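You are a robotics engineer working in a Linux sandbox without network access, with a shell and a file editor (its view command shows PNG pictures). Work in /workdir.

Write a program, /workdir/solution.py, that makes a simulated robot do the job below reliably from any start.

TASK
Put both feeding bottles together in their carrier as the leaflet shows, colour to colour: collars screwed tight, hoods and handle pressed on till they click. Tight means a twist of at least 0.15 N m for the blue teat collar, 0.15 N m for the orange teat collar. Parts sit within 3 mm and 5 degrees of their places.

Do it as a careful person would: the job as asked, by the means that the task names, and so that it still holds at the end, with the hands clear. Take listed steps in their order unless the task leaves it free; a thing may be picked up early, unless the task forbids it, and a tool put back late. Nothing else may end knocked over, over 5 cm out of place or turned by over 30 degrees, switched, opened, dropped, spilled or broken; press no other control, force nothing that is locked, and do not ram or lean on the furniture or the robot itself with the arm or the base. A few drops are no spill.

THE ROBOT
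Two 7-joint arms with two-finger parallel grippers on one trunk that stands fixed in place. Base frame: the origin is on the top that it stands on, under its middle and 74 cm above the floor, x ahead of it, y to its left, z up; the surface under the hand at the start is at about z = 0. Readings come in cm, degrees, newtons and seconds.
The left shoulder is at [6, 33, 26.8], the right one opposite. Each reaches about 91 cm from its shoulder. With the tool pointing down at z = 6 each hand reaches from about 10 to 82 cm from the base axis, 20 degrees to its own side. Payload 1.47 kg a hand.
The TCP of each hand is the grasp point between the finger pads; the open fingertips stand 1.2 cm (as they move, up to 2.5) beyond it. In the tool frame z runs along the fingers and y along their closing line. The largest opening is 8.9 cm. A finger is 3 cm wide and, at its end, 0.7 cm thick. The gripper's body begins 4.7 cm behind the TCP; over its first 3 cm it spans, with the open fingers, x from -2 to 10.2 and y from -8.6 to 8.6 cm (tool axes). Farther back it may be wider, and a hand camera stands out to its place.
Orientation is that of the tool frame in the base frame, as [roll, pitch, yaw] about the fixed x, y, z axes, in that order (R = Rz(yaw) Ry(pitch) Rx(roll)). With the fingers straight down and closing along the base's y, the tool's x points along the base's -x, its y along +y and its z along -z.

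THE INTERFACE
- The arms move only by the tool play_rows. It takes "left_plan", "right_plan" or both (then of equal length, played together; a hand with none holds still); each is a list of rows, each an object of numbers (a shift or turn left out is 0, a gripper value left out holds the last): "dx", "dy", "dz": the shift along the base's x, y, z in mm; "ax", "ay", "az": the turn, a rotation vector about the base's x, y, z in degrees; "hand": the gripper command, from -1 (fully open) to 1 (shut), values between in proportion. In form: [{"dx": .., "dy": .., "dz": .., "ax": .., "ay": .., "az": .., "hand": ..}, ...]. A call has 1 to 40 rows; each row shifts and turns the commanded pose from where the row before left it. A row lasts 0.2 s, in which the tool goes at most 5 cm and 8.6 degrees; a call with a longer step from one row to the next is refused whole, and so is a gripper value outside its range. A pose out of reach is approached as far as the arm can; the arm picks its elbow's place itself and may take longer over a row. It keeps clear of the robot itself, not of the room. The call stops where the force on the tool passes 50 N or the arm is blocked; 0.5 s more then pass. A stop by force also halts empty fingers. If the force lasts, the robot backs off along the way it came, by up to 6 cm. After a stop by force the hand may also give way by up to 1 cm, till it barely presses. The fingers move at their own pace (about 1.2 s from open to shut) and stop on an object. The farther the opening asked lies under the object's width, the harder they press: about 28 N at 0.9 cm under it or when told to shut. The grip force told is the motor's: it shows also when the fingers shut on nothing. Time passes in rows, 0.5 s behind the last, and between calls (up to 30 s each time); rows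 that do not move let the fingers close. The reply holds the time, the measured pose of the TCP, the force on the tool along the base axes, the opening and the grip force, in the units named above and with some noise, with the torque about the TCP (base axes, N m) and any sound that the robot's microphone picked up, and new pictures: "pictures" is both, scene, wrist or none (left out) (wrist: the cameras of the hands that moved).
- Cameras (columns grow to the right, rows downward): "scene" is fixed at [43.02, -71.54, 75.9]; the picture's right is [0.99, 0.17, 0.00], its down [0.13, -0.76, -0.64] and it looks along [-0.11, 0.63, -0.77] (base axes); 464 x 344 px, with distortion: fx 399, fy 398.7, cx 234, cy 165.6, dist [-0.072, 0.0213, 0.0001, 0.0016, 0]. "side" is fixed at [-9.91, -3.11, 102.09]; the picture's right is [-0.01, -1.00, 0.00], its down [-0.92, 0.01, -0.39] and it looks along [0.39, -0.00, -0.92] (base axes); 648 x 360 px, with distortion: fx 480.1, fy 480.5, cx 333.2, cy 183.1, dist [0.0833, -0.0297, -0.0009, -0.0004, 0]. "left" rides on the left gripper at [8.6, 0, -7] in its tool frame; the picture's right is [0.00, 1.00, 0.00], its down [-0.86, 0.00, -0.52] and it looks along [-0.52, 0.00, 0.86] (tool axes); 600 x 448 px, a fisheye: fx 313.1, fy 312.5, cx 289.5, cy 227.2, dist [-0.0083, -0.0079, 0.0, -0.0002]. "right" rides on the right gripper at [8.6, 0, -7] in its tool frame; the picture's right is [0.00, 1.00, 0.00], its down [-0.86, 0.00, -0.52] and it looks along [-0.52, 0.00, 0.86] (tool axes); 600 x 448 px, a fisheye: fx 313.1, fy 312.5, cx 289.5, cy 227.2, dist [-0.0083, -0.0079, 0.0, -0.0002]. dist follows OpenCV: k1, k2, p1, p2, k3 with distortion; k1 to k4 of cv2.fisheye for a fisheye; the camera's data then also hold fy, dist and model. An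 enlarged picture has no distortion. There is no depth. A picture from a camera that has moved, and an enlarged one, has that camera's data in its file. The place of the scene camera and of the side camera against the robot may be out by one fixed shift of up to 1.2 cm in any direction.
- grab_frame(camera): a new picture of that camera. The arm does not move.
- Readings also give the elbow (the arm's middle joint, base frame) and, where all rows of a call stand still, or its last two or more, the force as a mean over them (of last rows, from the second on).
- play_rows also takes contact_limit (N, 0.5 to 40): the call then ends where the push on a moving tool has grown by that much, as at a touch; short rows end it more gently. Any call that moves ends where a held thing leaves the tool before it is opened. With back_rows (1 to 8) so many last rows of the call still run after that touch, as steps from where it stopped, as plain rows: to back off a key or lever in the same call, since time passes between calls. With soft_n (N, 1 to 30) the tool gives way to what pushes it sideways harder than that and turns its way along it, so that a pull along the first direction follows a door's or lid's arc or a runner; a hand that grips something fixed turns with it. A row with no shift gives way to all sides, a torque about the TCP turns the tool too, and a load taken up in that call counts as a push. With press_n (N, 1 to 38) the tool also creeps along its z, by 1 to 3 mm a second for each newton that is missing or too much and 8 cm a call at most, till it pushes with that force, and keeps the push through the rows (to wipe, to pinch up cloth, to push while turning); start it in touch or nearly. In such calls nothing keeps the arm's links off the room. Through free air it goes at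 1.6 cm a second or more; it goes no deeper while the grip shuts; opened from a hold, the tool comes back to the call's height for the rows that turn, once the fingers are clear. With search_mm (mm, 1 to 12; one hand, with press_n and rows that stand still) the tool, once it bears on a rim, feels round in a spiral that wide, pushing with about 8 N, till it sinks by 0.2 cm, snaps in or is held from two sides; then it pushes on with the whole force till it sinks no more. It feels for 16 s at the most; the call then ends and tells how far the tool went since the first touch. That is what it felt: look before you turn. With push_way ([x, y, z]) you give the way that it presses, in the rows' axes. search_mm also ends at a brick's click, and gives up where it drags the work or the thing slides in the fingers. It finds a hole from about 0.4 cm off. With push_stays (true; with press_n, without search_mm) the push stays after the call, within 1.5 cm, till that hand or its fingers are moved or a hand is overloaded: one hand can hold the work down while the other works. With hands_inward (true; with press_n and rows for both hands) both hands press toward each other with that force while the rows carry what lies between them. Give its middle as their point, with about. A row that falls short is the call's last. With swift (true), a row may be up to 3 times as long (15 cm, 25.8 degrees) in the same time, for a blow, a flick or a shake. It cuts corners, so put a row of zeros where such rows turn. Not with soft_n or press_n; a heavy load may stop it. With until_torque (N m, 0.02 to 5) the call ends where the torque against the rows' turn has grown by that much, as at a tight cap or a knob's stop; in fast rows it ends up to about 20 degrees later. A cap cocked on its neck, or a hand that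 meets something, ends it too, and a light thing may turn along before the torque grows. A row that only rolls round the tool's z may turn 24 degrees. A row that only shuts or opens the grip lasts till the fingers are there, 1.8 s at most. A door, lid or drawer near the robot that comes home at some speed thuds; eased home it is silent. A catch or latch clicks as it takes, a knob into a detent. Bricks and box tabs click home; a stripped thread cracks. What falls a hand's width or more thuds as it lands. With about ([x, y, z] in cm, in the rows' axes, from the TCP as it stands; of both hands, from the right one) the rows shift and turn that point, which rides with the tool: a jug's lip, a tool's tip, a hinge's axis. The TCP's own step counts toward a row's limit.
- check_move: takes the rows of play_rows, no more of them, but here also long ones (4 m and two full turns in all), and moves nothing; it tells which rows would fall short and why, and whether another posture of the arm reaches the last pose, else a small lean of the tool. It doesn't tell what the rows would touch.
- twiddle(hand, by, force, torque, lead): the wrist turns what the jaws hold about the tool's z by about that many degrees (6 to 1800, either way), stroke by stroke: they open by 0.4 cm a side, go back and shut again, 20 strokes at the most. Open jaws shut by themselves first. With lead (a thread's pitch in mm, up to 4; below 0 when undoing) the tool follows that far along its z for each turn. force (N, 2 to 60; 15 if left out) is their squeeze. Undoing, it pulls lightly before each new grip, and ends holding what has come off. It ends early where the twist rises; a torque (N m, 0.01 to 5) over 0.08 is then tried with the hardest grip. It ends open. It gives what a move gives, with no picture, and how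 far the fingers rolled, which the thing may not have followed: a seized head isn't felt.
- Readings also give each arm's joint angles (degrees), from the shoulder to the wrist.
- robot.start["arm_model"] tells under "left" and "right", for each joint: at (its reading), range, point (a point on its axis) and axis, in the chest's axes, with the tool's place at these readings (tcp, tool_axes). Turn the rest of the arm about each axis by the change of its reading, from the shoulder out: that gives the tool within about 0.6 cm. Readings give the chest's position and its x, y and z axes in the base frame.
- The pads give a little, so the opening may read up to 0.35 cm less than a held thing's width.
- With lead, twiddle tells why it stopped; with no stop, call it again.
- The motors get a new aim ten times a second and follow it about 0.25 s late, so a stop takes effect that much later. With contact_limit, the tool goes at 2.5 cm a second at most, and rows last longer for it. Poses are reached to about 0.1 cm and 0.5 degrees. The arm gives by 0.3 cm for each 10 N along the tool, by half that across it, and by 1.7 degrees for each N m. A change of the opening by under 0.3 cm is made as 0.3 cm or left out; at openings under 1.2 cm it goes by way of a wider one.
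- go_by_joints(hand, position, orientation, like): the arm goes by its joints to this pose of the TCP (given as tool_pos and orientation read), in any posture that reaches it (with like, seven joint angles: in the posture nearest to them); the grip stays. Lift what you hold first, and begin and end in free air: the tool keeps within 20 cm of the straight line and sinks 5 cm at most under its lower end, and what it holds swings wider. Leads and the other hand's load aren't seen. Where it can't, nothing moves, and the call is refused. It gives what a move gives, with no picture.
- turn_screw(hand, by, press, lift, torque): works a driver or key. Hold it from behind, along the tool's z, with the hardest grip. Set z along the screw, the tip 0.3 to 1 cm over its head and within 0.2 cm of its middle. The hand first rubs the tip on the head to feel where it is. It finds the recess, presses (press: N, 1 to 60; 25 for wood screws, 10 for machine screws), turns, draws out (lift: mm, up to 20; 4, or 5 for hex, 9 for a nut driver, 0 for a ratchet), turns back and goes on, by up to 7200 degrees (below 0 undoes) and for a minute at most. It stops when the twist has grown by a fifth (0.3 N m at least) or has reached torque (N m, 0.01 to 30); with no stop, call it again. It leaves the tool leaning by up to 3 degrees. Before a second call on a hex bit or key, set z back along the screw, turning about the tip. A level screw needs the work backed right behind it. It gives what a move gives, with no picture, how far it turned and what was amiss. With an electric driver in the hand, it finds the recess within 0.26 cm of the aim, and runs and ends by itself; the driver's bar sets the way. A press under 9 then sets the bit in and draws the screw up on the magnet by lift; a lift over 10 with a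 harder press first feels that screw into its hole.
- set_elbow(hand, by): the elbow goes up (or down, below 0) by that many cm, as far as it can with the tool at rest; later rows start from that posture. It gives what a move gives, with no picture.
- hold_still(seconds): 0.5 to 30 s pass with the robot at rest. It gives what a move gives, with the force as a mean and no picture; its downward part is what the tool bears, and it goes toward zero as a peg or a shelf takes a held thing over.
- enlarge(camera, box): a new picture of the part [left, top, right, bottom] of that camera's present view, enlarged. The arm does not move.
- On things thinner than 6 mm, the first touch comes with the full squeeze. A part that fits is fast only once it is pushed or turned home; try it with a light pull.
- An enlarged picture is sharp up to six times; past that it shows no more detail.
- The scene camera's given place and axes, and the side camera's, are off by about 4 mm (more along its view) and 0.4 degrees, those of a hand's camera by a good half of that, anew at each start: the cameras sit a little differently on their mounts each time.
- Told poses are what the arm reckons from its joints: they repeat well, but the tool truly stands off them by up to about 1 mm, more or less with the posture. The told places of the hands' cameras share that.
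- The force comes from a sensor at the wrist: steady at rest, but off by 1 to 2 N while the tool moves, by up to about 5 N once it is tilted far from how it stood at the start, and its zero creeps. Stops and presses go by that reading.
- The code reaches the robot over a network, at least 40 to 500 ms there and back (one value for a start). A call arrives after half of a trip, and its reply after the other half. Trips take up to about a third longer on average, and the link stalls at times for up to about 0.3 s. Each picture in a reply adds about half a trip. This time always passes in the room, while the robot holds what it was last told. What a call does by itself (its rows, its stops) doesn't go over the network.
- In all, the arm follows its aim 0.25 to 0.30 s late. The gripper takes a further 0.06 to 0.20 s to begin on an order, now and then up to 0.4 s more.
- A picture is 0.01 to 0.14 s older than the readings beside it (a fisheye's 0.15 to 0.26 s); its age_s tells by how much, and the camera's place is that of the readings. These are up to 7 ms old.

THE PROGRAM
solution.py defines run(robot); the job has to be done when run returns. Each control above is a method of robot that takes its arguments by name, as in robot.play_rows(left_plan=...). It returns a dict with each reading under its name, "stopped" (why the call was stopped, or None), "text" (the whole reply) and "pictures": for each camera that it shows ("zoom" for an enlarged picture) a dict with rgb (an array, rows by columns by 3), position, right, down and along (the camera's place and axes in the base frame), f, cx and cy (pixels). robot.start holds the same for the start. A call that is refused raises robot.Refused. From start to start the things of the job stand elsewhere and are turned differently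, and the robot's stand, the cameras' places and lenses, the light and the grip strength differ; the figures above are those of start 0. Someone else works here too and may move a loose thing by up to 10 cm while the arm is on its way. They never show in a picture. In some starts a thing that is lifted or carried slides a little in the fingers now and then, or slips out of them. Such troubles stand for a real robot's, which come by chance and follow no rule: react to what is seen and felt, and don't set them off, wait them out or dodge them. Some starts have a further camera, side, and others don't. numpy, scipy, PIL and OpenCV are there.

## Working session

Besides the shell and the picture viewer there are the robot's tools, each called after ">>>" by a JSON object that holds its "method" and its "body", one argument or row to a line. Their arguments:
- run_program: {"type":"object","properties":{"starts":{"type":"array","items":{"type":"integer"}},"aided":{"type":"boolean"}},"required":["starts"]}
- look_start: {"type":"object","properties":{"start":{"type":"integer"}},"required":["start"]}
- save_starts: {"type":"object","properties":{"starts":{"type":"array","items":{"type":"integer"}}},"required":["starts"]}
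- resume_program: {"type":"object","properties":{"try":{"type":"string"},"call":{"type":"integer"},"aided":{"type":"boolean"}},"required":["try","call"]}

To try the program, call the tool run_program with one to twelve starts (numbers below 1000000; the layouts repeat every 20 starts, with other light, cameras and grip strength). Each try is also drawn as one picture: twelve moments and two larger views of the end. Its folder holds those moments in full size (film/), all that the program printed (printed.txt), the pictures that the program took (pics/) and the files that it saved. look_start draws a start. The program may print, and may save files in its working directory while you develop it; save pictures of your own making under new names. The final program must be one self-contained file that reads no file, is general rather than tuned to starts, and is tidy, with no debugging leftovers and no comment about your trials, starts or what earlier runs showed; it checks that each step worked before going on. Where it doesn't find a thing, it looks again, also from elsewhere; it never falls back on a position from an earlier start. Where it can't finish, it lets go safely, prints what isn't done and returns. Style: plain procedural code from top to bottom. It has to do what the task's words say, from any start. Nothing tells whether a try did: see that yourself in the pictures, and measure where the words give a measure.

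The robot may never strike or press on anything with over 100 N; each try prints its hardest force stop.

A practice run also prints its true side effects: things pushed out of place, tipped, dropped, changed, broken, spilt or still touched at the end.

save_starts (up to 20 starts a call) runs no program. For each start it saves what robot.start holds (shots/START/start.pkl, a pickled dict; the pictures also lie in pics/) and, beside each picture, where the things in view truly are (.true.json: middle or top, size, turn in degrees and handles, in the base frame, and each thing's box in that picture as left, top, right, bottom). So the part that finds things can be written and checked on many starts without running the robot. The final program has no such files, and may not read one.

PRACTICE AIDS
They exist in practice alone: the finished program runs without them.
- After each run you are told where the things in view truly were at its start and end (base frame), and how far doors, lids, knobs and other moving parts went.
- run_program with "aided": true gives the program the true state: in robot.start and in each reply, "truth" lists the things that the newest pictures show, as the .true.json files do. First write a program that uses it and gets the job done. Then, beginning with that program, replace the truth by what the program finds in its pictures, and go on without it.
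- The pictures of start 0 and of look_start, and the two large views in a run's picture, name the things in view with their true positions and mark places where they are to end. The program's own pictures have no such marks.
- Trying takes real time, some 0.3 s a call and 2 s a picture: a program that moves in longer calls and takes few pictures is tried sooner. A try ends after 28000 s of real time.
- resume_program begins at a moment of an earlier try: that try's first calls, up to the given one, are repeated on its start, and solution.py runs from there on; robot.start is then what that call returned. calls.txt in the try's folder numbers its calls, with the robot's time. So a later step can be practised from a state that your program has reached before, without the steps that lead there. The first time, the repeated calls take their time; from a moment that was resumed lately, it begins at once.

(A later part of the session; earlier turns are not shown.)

View /workdir/tmp/m.png

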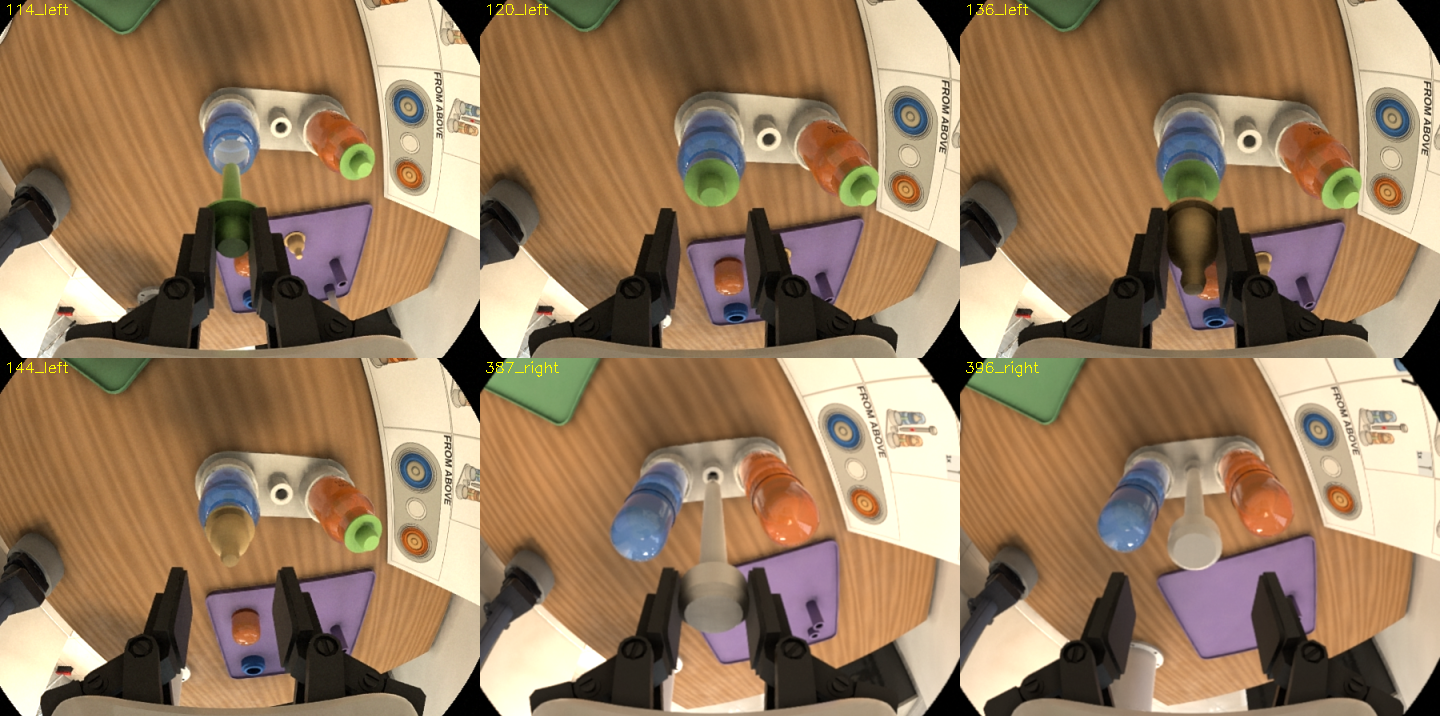

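>>> {"method": "run_program", "body": {
  "starts": [150,151,152,153,154,155,156,157,158,159]
}}

```text
start 150: the program ran to its end; ended at 739 s after 354 calls; force stops 0; side effects: none; picture: runs/035_start150/film.png
truly, at the start (base frame, cm): bottle carrier middle [30.4, -2.4, 1.7], turned -37.0 degrees; blue feeding bottle middle [42.3, 38.5, 5.7], turned -94.0 degrees; vent tube middle [42.7, 30.4, 4.6], turned 86.0 degrees; teat middle [34.2, 23.0, 2.5], turned 86.0 degrees; orange feeding bottle middle [34.2, -37.3, 5.7], turned -80.0 degrees; vent tube middle [40.7, -28.0, 4.6], turned 100.0 degrees; teat middle [31.5, -21.5, 2.5], turned 100.0 degrees; blue teat collar middle [26.1, -37.7, 1.6], turned 100.0 degrees; blue bottle hood middle [27.2, 38.5, 2.7], turned 86.0 degrees; orange teat collar middle [26.3, 24.5, 1.6], turned 86.0 degrees; orange bottle hood middle [23.7, -23.9, 2.7], turned 100.0 degrees; carrier handle middle [42.2, -36.4, 9.7], turned 100.0 degrees; bottle leaflet middle [60.6, -7.5, 13.3], turned -93.0 degrees; green drying tray middle [34.7, 31.0, 3.0], turned -94.0 degrees; purple drying tray middle [32.8, -29.4, 3.0], turned -80.0 degrees
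truly, at the end (base frame, cm): bottle carrier middle [30.7, -2.7, 1.7], turned -42.0 degrees; blue feeding bottle middle [26.6, 1.0, 5.8], turned -98.0 degrees; vent tube middle [26.6, 1.1, 8.8], turned 120.0 degrees; teat middle [26.6, 1.0, 13.4], turned 89.0 degrees; orange feeding bottle middle [34.9, -6.4, 5.8], turned -22.0 degrees; vent tube middle [34.8, -6.4, 8.8], turned 108.0 degrees; teat middle [34.9, -6.4, 13.4], turned 91.0 degrees; blue teat collar middle [26.6, 1.0, 11.1], turned -41.0 degrees; blue bottle hood middle [26.6, 1.0, 14.1], turned 134.0 degrees; orange teat collar middle [34.9, -6.4, 11.1], turned -125.0 degrees; orange bottle hood middle [34.9, -6.4, 14.1], turned 101.0 degrees; carrier handle middle [30.7, -2.7, 10.5], turned 150.0 degrees; green drying tray middle [34.7, 31.0, 3.0], turned -94.0 degrees; purple drying tray middle [32.8, -29.4, 3.0], turned -80.0 degrees

start 151: the program ran to its end; ended at 783 s after 354 calls; force stops 0; side effects: none; picture: runs/035_start151/film.png
truly, at the start (base frame, cm): bottle carrier middle [33.6, 2.4, 1.7], turned 95.0 degrees; blue feeding bottle middle [40.6, 41.0, 5.7], turned -96.0 degrees; vent tube middle [40.8, 33.0, 4.6], turned 84.0 degrees; teat middle [32.0, 25.9, 2.5], turned 84.0 degrees; orange feeding bottle middle [32.2, -39.4, 5.7], turned -95.0 degrees; vent tube middle [40.9, -32.1, 4.6], turned 85.0 degrees; teat middle [33.6, -23.4, 2.5], turned 85.0 degrees; blue teat collar middle [24.3, -37.7, 1.6], turned 85.0 degrees; blue bottle hood middle [25.6, 41.6, 2.7], turned 84.0 degrees; orange teat collar middle [24.1, 27.7, 1.6], turned 84.0 degrees; orange bottle hood middle [25.6, -23.7, 2.7], turned 85.0 degrees; carrier handle middle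 [40.1, -40.6, 9.7], turned 85.0 degrees; green drying tray middle [32.8, 33.8, 3.0], turned -96.0 degrees; bottle leaflet middle [60.7, 3.6, 13.3], turned -89.0 degrees; purple drying tray middle [32.9, -31.4, 3.0], turned -95.0 degrees
truly, at the end (base frame, cm): bottle carrier middle [34.4, 2.4, 1.7], turned 89.0 degrees; blue feeding bottle middle [34.5, 7.9, 5.8], turned -147.0 degrees; vent tube middle [34.5, 7.9, 8.8], turned 74.0 degrees; teat middle [34.5, 8.0, 13.4], turned 68.0 degrees; orange feeding bottle middle [34.3, -3.2, 5.8], turned 12.0 degrees; vent tube middle [34.3, -3.2, 8.8], turned 35.0 degrees; teat middle [34.3, -3.2, 13.4], turned 63.0 degrees; blue teat collar middle [34.5, 7.9, 11.1], turned -123.0 degrees; blue bottle hood middle [34.5, 7.9, 14.1], turned 85.0 degrees; orange teat collar middle [34.3, -3.2, 11.1], turned -140.0 degrees; orange bottle hood middle [34.3, -3.2, 14.1], turned 76.0 degrees; carrier handle middle [34.4, 2.4, 10.5], turned 85.0 degrees; green drying tray middle [32.8, 33.8, 3.0], turned -96.0 degrees; purple drying tray middle [32.9, -31.4, 3.0], turned -95.0 degrees

start 152: the program ran to its end; ended at 738 s after 355 calls; force stops 0; side effects: none; picture: runs/035_start152/film.png
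truly, at the start (base frame, cm): bottle carrier middle [35.3, 19.7, 1.7], turned 178.0 degrees; blue feeding bottle middle [38.1, 48.2, 5.7], turned -88.0 degrees; vent tube middle [39.4, 40.2, 4.6], turned 92.0 degrees; teat middle [31.6, 32.0, 2.5], turned 92.0 degrees; orange feeding bottle middle [31.9, -32.2, 5.7], turned -100.0 degrees; vent tube middle [41.2, -25.8, 4.6], turned 80.0 degrees; teat middle [34.8, -16.5, 2.5], turned 80.0 degrees; blue teat collar middle [24.2, -29.8, 1.6], turned 80.0 degrees; blue bottle hood middle [23.2, 46.8, 2.7], turned 92.0 degrees; orange teat collar middle [23.6, 32.8, 1.6], turned 92.0 degrees; orange bottle hood middle [26.7, -16.0, 2.7], turned 80.0 degrees; carrier handle middle [39.7, -34.1, 9.7], turned 80.0 degrees; green drying tray middle [31.4, 40.0, 3.0], turned -88.0 degrees; bottle leaflet middle [62.6, 11.4, 13.3], turned -90.0 degrees; purple drying tray middle [33.3, -24.3, 3.0], turned -100.0 degrees
truly, at the end (base frame, cm): bottle carrier middle [35.3, 20.1, 1.7], turned 176.0 degrees; blue feeding bottle middle [29.7, 20.5, 5.8], turned -72.0 degrees; vent tube middle [29.8, 20.5, 8.8], turned -169.0 degrees; teat middle [29.7, 20.5, 13.4], turned 164.0 degrees; orange feeding bottle middle [40.9, 19.8, 5.8], turned 11.0 degrees; vent tube middle [41.0, 19.7, 8.8], turned 73.0 degrees; teat middle [40.9, 19.8, 13.4], turned 71.0 degrees; blue teat collar middle [29.7, 20.5, 11.1], turned -32.0 degrees; blue bottle hood middle [29.7, 20.5, 14.1], turned 161.0 degrees; orange teat collar middle [40.9, 19.8, 11.1], turned -108.0 degrees; orange bottle hood middle [40.9, 19.8, 14.1], turned 82.0 degrees; carrier handle middle [35.3, 20.1, 10.5], turned 159.0 degrees; green drying tray middle [31.4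, 40.0, 3.0], turned -88.0 degrees; purple drying tray middle [33.3, -24.3, 3.0], turned -100.0 degrees

start 153: the program ran to its end; ended at 762 s after 355 calls; force stops 0; side effects: none; picture: runs/035_start153/film.png
truly, at the start (base frame, cm): bottle carrier middle [23.6, 3.0, 1.7], turned -166.0 degrees; blue feeding bottle middle [35.7, 39.8, 5.7], turned -86.0 degrees; vent tube middle [37.3, 31.9, 4.6], turned 94.0 degrees; teat middle [30.0, 23.3, 2.5], turned 94.0 degrees; orange feeding bottle middle [28.8, -39.4, 5.7], turned -101.0 degrees; vent tube middle [38.2, -33.2, 4.6], turned 79.0 degrees; teat middle [32.0, -23.8, 2.5], turned 79.0 degrees; blue teat collar middle [21.2, -36.9, 1.6], turned 79.0 degrees; blue bottle hood middle [20.8, 37.7, 2.7], turned 94.0 degrees; orange teat collar middle [21.9, 23.7, 1.6], turned 94.0 degrees; orange bottle hood middle [23.9, -23.2, 2.7], turned 79.0 degrees; carrier handle middle [36.6, -41.5, 9.7], turned 79.0 degrees; bottle leaflet middle [57.5, 1.0, 13.3], turned -90.0 degrees; green drying tray middle [29.3, 31.3, 3.0], turned -86.0 degrees; purple drying tray middle [30.4, -31.6, 3.0], turned -101.0 degrees
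truly, at the end (base frame, cm): bottle carrier middle [23.7, 3.3, 1.7], turned -165.0 degrees; blue feeding bottle middle [29.2, 4.7, 5.8], turned -58.0 degrees; vent tube middle [29.2, 4.6, 8.8], turned 82.0 degrees; teat middle [29.2, 4.7, 13.4], turned 83.0 degrees; orange feeding bottle middle [18.3, 1.9, 5.8], turned -97.0 degrees; vent tube middle [18.3, 1.9, 8.8], turned 92.0 degrees; teat middle [18.3, 2.0, 13.4], turned 25.0 degrees; blue teat collar middle [29.2, 4.7, 11.1], turned -132.0 degrees; blue bottle hood middle [29.2, 4.7, 14.1], turned 94.0 degrees; orange teat collar middle [18.3, 1.9, 11.1], turned -161.0 degrees; orange bottle hood middle [18.3, 1.9, 14.1], turned 159.0 degrees; carrier handle middle [23.7, 3.3, 10.5], turned 80.0 degrees; purple drying tray middle [30.3, -31.6, 3.0], turned -101.0 degrees; green drying tray middle [29.3, 31.3, 3.0], turned -85.0 degrees

start 154: the program ran to its end; ended at 685 s after 351 calls; force stops 0; side effects: none; picture: runs/035_start154/film.png
truly, at the start (base frame, cm): bottle carrier middle [35.9, -2.3, 1.7], turned -159.0 degrees; blue feeding bottle middle [38.5, 44.6, 5.7], turned -83.0 degrees; vent tube middle [40.4, 36.8, 4.6], turned 97.0 degrees; teat middle [33.4, 27.9, 2.5], turned 97.0 degrees; orange feeding bottle middle [32.8, -38.2, 5.7], turned -95.0 degrees; vent tube middle [41.5, -30.9, 4.6], turned 85.0 degrees; teat middle [34.3, -22.2, 2.5], turned 85.0 degrees; blue teat collar middle [24.9, -36.4, 1.6], turned 85.0 degrees; blue bottle hood middle [23.7, 41.9, 2.7], turned 97.0 degrees; orange teat collar middle [25.3, 27.9, 1.6], turned 97.0 degrees; orange bottle hood middle [26.2, -22.5, 2.7], turned 85.0 degrees; carrier handle middle [40.7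, -39.4, 9.7], turned 85.0 degrees; green drying tray middle [32.4, 35.8, 3.0], turned -83.0 degrees; bottle leaflet middle [61.4, 7.6, 13.3], turned -87.0 degrees; purple drying tray middle [33.5, -30.2, 3.0], turned -95.0 degrees
truly, at the end (base frame, cm): bottle carrier middle [36.3, -1.9, 1.7], turned -160.0 degrees; blue feeding bottle middle [41.6, 0.1, 5.8], turned -43.0 degrees; vent tube middle [41.6, 0.0, 8.8], turned 90.0 degrees; teat middle [41.6, 0.1, 13.4], turned 89.0 degrees; orange feeding bottle middle [31.1, -3.8, 5.8], turned -111.0 degrees; vent tube middle [31.1, -3.8, 8.8], turned 69.0 degrees; teat middle [31.1, -3.8, 13.4], turned 0.0 degrees; blue teat collar middle [41.6, 0.1, 11.1], turned -122.0 degrees; blue bottle hood middle [41.6, 0.1, 14.1], turned 97.0 degrees; orange teat collar middle [31.1, -3.8, 11.1], turned 154.0 degrees; orange bottle hood middle [31.1, -3.8, 14.1], turned 16.0 degrees; carrier handle middle [36.3, -1.9, 10.5], turned 85.0 degrees; green drying tray middle [32.4, 35.8, 3.0], turned -83.0 degrees; purple drying tray middle [33.5, -30.2, 3.0], turned -95.0 degrees

start 155: the program ran to its end; ended at 727 s after 352 calls; force stops 0; side effects: none; picture: runs/035_start155/film.png
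truly, at the start (base frame, cm): bottle carrier middle [22.6, -7.0, 1.7], turned -22.0 degrees; blue feeding bottle middle [36.3, 25.8, 5.7], turned -101.0 degrees; vent tube middle [35.7, 17.7, 4.6], turned 79.0 degrees; teat middle [26.3, 11.4, 2.5], turned 79.0 degrees; orange feeding bottle middle [31.2, -48.9, 5.7], turned -73.0 degrees; vent tube middle [36.6, -38.9, 4.6], turned 107.0 degrees; teat middle [26.6, -33.6, 2.5], turned 107.0 degrees; blue teat collar middle [23.3, -50.2, 1.6], turned 107.0 degrees; blue bottle hood middle [21.4, 27.7, 2.7], turned 79.0 degrees; orange teat collar middle [18.7, 14.0, 1.6], turned 79.0 degrees; orange bottle hood middle [19.3, -36.8, 2.7], turned 107.0 degrees; carrier handle middle [39.0, -47.1, 9.7], turned 107.0 degrees; green drying tray middle [27.9, 19.3, 3.0], turned -101.0 degrees; bottle leaflet middle [57.5, -9.0, 13.3], turned -90.0 degrees; purple drying tray middle [28.9, -41.2, 3.0], turned -73.0 degrees
truly, at the end (base frame, cm): bottle carrier middle [23.3, -7.0, 1.7], turned -25.0 degrees; blue feeding bottle middle [18.2, -4.6, 5.8], turned -79.0 degrees; vent tube middle [18.2, -4.7, 8.8], turned 158.0 degrees; teat middle [18.2, -4.6, 13.4], turned 138.0 degrees; orange feeding bottle middle [28.4, -9.4, 5.8], turned -1.0 degrees; vent tube middle [28.4, -9.4, 8.8], turned 98.0 degrees; teat middle [28.5, -9.4, 13.4], turned 85.0 degrees; blue teat collar middle [18.2, -4.6, 11.1], turned 3.0 degrees; blue bottle hood middle [18.2, -4.6, 14.1], turned 150.0 degrees; orange teat collar middle [28.4, -9.4, 11.1], turned -134.0 degrees; orange bottle hood middle [28.4, -9.4, 14.1], turned 109.0 degrees; carrier handle middle [23.3, -7.0, 10.5], turned 159.0 degrees; purple drying tray middle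 [28.9, -41.2, 3.0], turned -73.0 degrees; green drying tray middle [27.9, 19.3, 3.0], turned -101.0 degrees

start 156: the program ran to its end; ended at 709 s after 348 calls; force stops 0; side effects: none; picture: runs/035_start156/film.png
truly, at the start (base frame, cm): bottle carrier middle [29.7, -3.8, 1.7], turned 8.0 degrees; blue feeding bottle middle [35.6, 37.4, 5.7], turned -65.0 degrees; vent tube middle [39.9, 30.5, 4.6], turned 115.0 degrees; teat middle [36.0, 19.9, 2.5], turned 115.0 degrees; orange feeding bottle middle [33.7, -45.6, 5.7], turned -100.0 degrees; vent tube middle [43.0, -39.1, 4.6], turned 80.0 degrees; teat middle [36.6, -29.8, 2.5], turned 80.0 degrees; blue teat collar middle [26.0, -43.2, 1.6], turned 80.0 degrees; blue bottle hood middle [22.4, 30.2, 2.7], turned 115.0 degrees; orange teat collar middle [28.3, 17.5, 1.6], turned 115.0 degrees; orange bottle hood middle [28.5, -29.4, 2.7], turned 80.0 degrees; carrier handle middle [41.5, -47.5, 9.7], turned 80.0 degrees; green drying tray middle [32.6, 27.2, 3.0], turned -65.0 degrees; bottle leaflet middle [62.3, -4.4, 13.3], turned -89.0 degrees; purple drying tray middle [35.1, -37.7, 3.0], turned -100.0 degrees
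truly, at the end (base frame, cm): bottle carrier middle [30.0, -3.6, 1.7], turned 4.0 degrees; blue feeding bottle middle [35.6, -3.2, 5.8], turned -56.0 degrees; vent tube middle [35.6, -3.2, 8.8], turned 95.0 degrees; teat middle [35.5, -3.2, 13.4], turned 95.0 degrees; orange feeding bottle middle [24.5, -3.9, 5.8], turned 141.0 degrees; teat middle [24.5, -4.0, 13.4], turned -16.0 degrees; blue teat collar middle [35.6, -3.2, 11.1], turned -135.0 degrees; blue bottle hood middle [35.6, -3.2, 14.1], turned 115.0 degrees; orange teat collar middle [24.5, -3.9, 11.1], turned -35.0 degrees; orange bottle hood middle [24.5, -3.9, 14.1], turned 0.0 degrees; carrier handle middle [30.0, -3.6, 10.5], turned 80.0 degrees; purple drying tray middle [35.1, -37.7, 3.0], turned -100.0 degrees; green drying tray middle [32.6, 27.2, 3.0], turned -65.0 degrees

start 157: the program ran to its end; ended at 734 s after 359 calls; force stops 0; side effects: none; picture: runs/035_start157/film.png
truly, at the start (base frame, cm): bottle carrier middle [26.7, -4.3, 1.7], turned -23.0 degrees; blue feeding bottle middle [42.1, 36.6, 5.7], turned -105.0 degrees; vent tube middle [41.1, 28.6, 4.6], turned 75.0 degrees; teat middle [31.3, 22.9, 2.5], turned 75.0 degrees; orange feeding bottle middle [35.5, -40.7, 5.7], turned -75.0 degrees; vent tube middle [41.2, -30.9, 4.6], turned 105.0 degrees; teat middle [31.4, -25.2, 2.5], turned 105.0 degrees; blue teat collar middle [27.5, -41.8, 1.6], turned 105.0 degrees; blue bottle hood middle [27.4, 39.4, 2.7], turned 75.0 degrees; orange teat collar middle [23.8, 25.9, 1.6], turned 75.0 degrees; orange bottle hood middle [23.9, -28.2, 2.7], turned 105.0 degrees; carrier handle middle [43.4, -39.1, 9.7], turned 105.0 degrees; bottle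 leaflet middle [61.9, -5.1, 13.3], turned -88.0 degrees; green drying tray middle [33.3, 30.6, 3.0], turned -105.0 degrees; purple drying tray middle [33.4, -32.9, 3.0], turned -75.0 degrees
truly, at the end (base frame, cm): bottle carrier middle [27.3, -4.4, 1.7], turned -26.0 degrees; blue feeding bottle middle [22.2, -2.1, 5.8], turned -92.0 degrees; vent tube middle [22.2, -2.1, 8.8], turned 150.0 degrees; teat middle [22.2, -2.1, 13.4], turned 110.0 degrees; orange feeding bottle middle [32.3, -6.9, 5.8], turned -21.0 degrees; vent tube middle [32.4, -6.9, 8.8], turned 95.0 degrees; teat middle [32.3, -6.9, 13.4], turned 76.0 degrees; blue teat collar middle [22.2, -2.1, 11.1], turned -10.0 degrees; blue bottle hood middle [22.3, -2.1, 14.2], turned 136.0 degrees; orange teat collar middle [32.3, -6.9, 11.1], turned -138.0 degrees; orange bottle hood middle [32.4, -6.9, 14.2], turned 105.0 degrees; carrier handle middle [27.3, -4.4, 10.5], turned 165.0 degrees; purple drying tray middle [33.4, -32.9, 3.0], turned -75.0 degrees; green drying tray middle [33.3, 30.6, 3.0], turned -105.0 degrees

start 158: the program ran to its end; ended at 749 s after 363 calls; force stops 0; side effects: none; picture: runs/035_start158/film.png
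truly, at the start (base frame, cm): bottle carrier middle [27.7, 0.6, 1.7], turned -33.0 degrees; blue feeding bottle middle [37.5, 47.0, 5.7], turned -84.0 degrees; vent tube middle [39.4, 39.1, 4.6], turned 96.0 degrees; teat middle [32.4, 30.3, 2.5], turned 96.0 degrees; orange feeding bottle middle [35.8, -36.6, 5.7], turned -81.0 degrees; vent tube middle [42.4, -27.4, 4.6], turned 99.0 degrees; teat middle [33.2, -20.8, 2.5], turned 99.0 degrees; blue teat collar middle [27.7, -36.9, 1.6], turned 99.0 degrees; blue bottle hood middle [22.7, 44.3, 2.7], turned 96.0 degrees; orange teat collar middle [24.3, 30.4, 1.6], turned 96.0 degrees; orange bottle hood middle [25.4, -23.1, 2.7], turned 99.0 degrees; carrier handle middle [43.7, -35.8, 9.7], turned 99.0 degrees; bottle leaflet middle [61.5, 2.5, 13.3], turned -91.0 degrees; green drying tray middle [31.4, 38.2, 3.0], turned -84.0 degrees; purple drying tray middle [34.5, -28.7, 3.0], turned -81.0 degrees
truly, at the end (base frame, cm): bottle carrier middle [28.4, 0.2, 1.7], turned -39.0 degrees; blue feeding bottle middle [24.0, 3.6, 5.8], turned -100.0 degrees; vent tube middle [24.1, 3.7, 8.8], turned 140.0 degrees; teat middle [24.1, 3.6, 13.4], turned 90.0 degrees; orange feeding bottle middle [32.8, -3.3, 5.8], turned -14.0 degrees; vent tube middle [32.8, -3.3, 8.8], turned 120.0 degrees; teat middle [32.8, -3.3, 13.4], turned 92.0 degrees; blue teat collar middle [24.0, 3.6, 11.1], turned -35.0 degrees; blue bottle hood middle [24.0, 3.6, 14.1], turned 148.0 degrees; orange teat collar middle [32.8, -3.3, 11.1], turned -117.0 degrees; orange bottle hood middle [32.8, -3.3, 14.1], turned 99.0 degrees; carrier handle middle [28.4, 0.2, 10.5], turned 139.0 degrees; green drying tray middle [31.4, 38.2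, 3.0], turned -84.0 degrees; purple drying tray middle [34.5, -28.8, 3.0], turned -81.0 degrees

start 159: the program ran to its end; ended at 737 s after 352 calls; force stops 0; side effects: none; picture: runs/035_start159/film.png
truly, at the start (base frame, cm): bottle carrier middle [35.5, -2.8, 1.7], turned -161.0 degrees; blue feeding bottle middle [41.5, 44.5, 5.7], turned -93.0 degrees; vent tube middle [42.1, 36.5, 4.6], turned 87.0 degrees; teat middle [33.6, 29.0, 2.5], turned 87.0 degrees; orange feeding bottle middle [31.7, -37.2, 5.7], turned -91.0 degrees; vent tube middle [39.9, -29.3, 4.6], turned 89.0 degrees; teat middle [32.0, -21.2, 2.5], turned 89.0 degrees; blue teat collar middle [23.8, -36.0, 1.6], turned 89.0 degrees; blue bottle hood middle [26.5, 44.4, 2.7], turned 87.0 degrees; orange teat collar middle [25.7, 30.4, 1.6], turned 87.0 degrees; orange bottle hood middle [24.0, -22.0, 2.7], turned 89.0 degrees; carrier handle middle [39.7, -37.8, 9.7], turned 89.0 degrees; green drying tray middle [34.1, 37.0, 3.0], turned -93.0 degrees; bottle leaflet middle [58.9, -1.2, 13.3], turned -84.0 degrees; purple drying tray middle [31.9, -29.2, 3.0], turned -91.0 degrees
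truly, at the end (base frame, cm): bottle carrier middle [35.9, -3.3, 1.7], turned -164.0 degrees; blue feeding bottle middle [41.4, -1.9, 5.8], turned -52.0 degrees; vent tube middle [41.4, -1.8, 8.8], turned 77.0 degrees; teat middle [41.3, -1.8, 13.4], turned 77.0 degrees; orange feeding bottle middle [30.5, -4.8, 5.8], turned -99.0 degrees; vent tube middle [30.5, -4.8, 8.8], turned 68.0 degrees; teat middle [30.5, -4.8, 13.4], turned 0.0 degrees; blue teat collar middle [41.4, -1.9, 11.1], turned -122.0 degrees; blue bottle hood middle [41.4, -1.9, 14.1], turned 86.0 degrees; orange teat collar middle [30.5, -4.8, 11.1], turned 120.0 degrees; orange bottle hood middle [30.5, -4.8, 14.1], turned 169.0 degrees; carrier handle middle [35.9, -3.3, 10.5], turned 90.0 degrees; green drying tray middle [34.0, 37.0, 3.0], turned -93.0 degrees; purple drying tray middle [31.9, -29.1, 3.0], turned -91.0 degrees
```

```bash
cd /workdir; wc -c runs/035_start15*/printed.txt | tail -1; md5sum solution.py runs/03[45]_start*/solution.py | cut -c1-32 | sort | uniq -c; python3 - <<'E'
import cv2,numpy as np,glob,json
runs=sorted(glob.glob('runs/03[45]_start1*'))
ims=[];extra=[]
for r in runs:
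    P=sorted(glob.glob(r+'/pics/*.png'))
    im=cv2.resize(cv2.convertScaleAbs(cv2.imread(P[-1]),alpha=1.2)[20:330,110:490],None,fx=.75,fy=.75,interpolation=cv2.INTER_AREA); cv2.putText(im,r[-3:],(4,16),0,.6,(0,255,255),2); ims.append(im)
    hi=[]
    for i,p in enumerate(P[6:],6):
        j=json.load(open(p[:-3]+'json'))
        if j['position'][2]>35: hi.append(p.split('/')[-1][:-4]); extra.append((r,P[i-1],p))
    print(r[-3:],len(P),'high views',hi)
cv2.imwrite('tmp/m.png',np.vstack([np.hstack(ims[i:i+5]) for i in range(0,20,5)]))
E
```

```text
0 total
     21 1ef6c1a1d5215b15e20c2bc0853ccf48
140 80 high views ['139_left']
141 76 high views []
142 76 high views []
143 80 high views ['130_left']
144 78 high views ['177_right']
145 75 high views []
146 75 high views []
147 75 high views []
148 75 high views []
149 75 high views []
150 75 high views []
151 76 high views []
152 76 high views []
153 77 high views []
154 75 high views []
155 75 high views []
156 75 high views []
157 75 high views []
158 77 high views []
159 75 high views []
```

View /workdir/tmp/m.png

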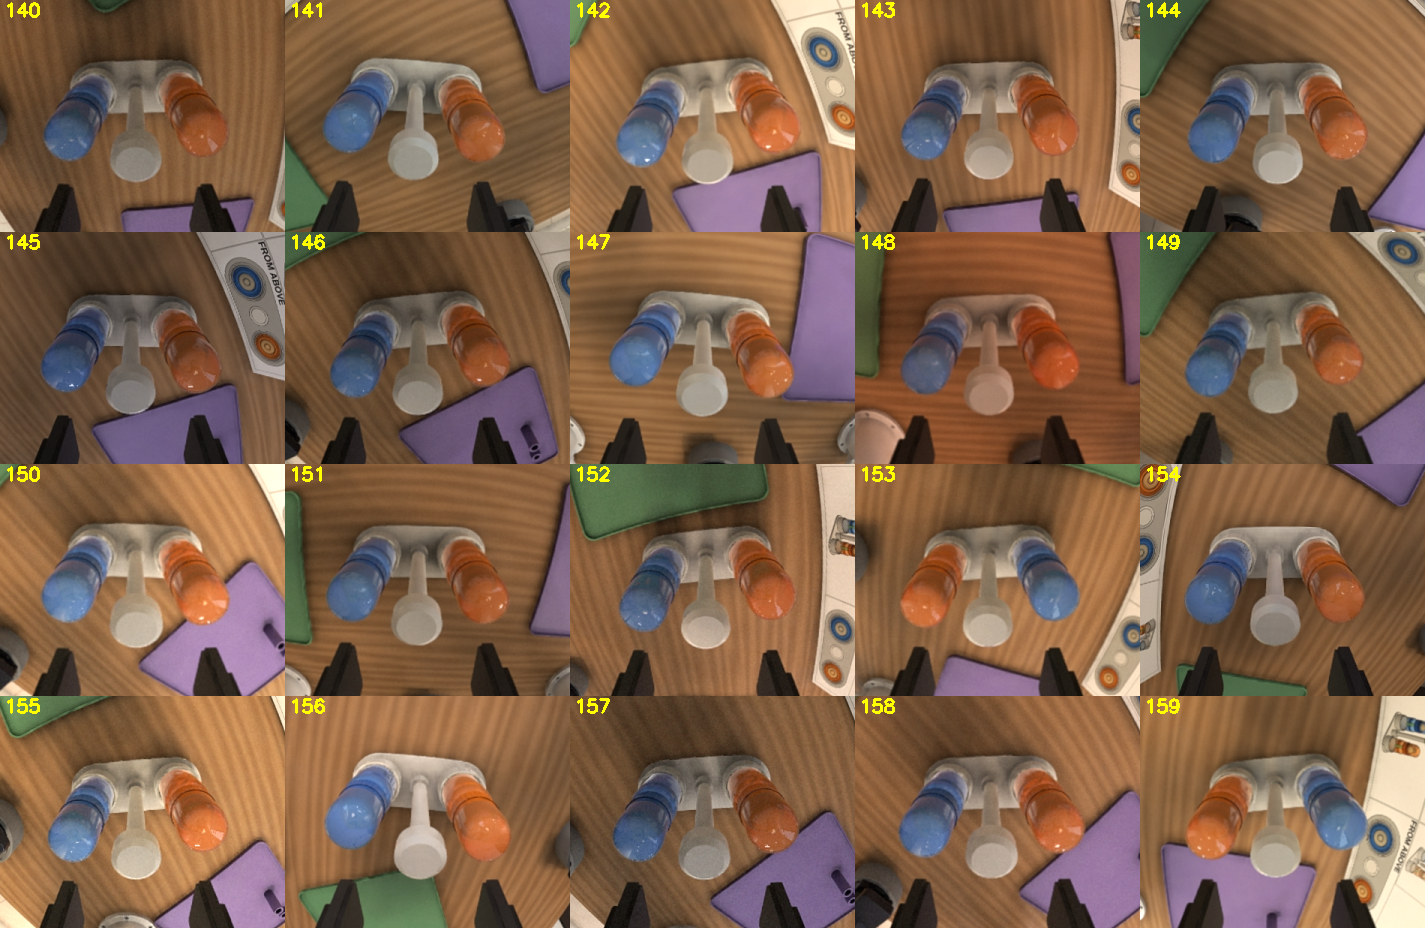

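```bash
cd /workdir && python3 - <<'E'
import cv2,numpy as np,glob
rows=[]
def tile(p):
    im=cv2.resize(cv2.convertScaleAbs(cv2.imread(p),alpha=1.2),None,fx=.5,fy=.5,interpolation=cv2.INTER_AREA); cv2.putText(im,p.split('/')[1][-3:]+' '+p.split('/')[-1][:-4],(4,14),0,.45,(0,255,255)); return im
for r,n in (('034_start140','139_left'),('034_start143','130_left'),('034_start144','177_right')):
    P=sorted(glob.glob(f'runs/{r}/pics/*.png')); i=P.index(f'runs/{r}/pics/{n}.png')
    rows.append(np.hstack([tile(p) for p in P[i-2:i+3]]))
P=sorted(glob.glob('runs/035_start156/pics/*.png'))
rows.append(np.hstack([tile(P[i]) for i in (24,25,29,38,39)]))
cv2.imwrite('tmp/m.png',np.vstack(rows))
E
```

```text
(no output)
```

View /workdir/tmp/m.png

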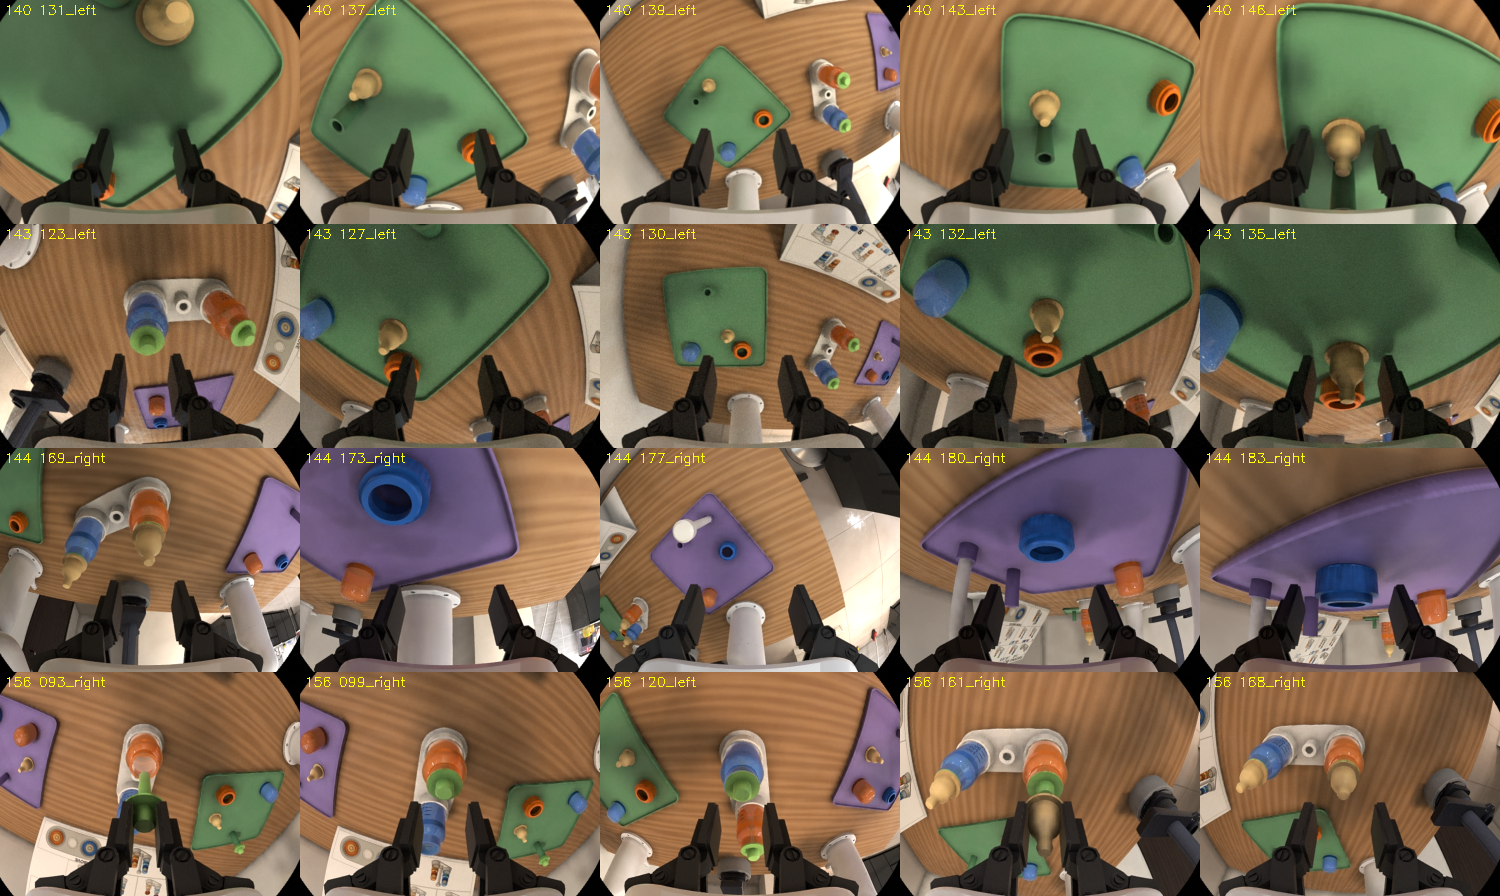

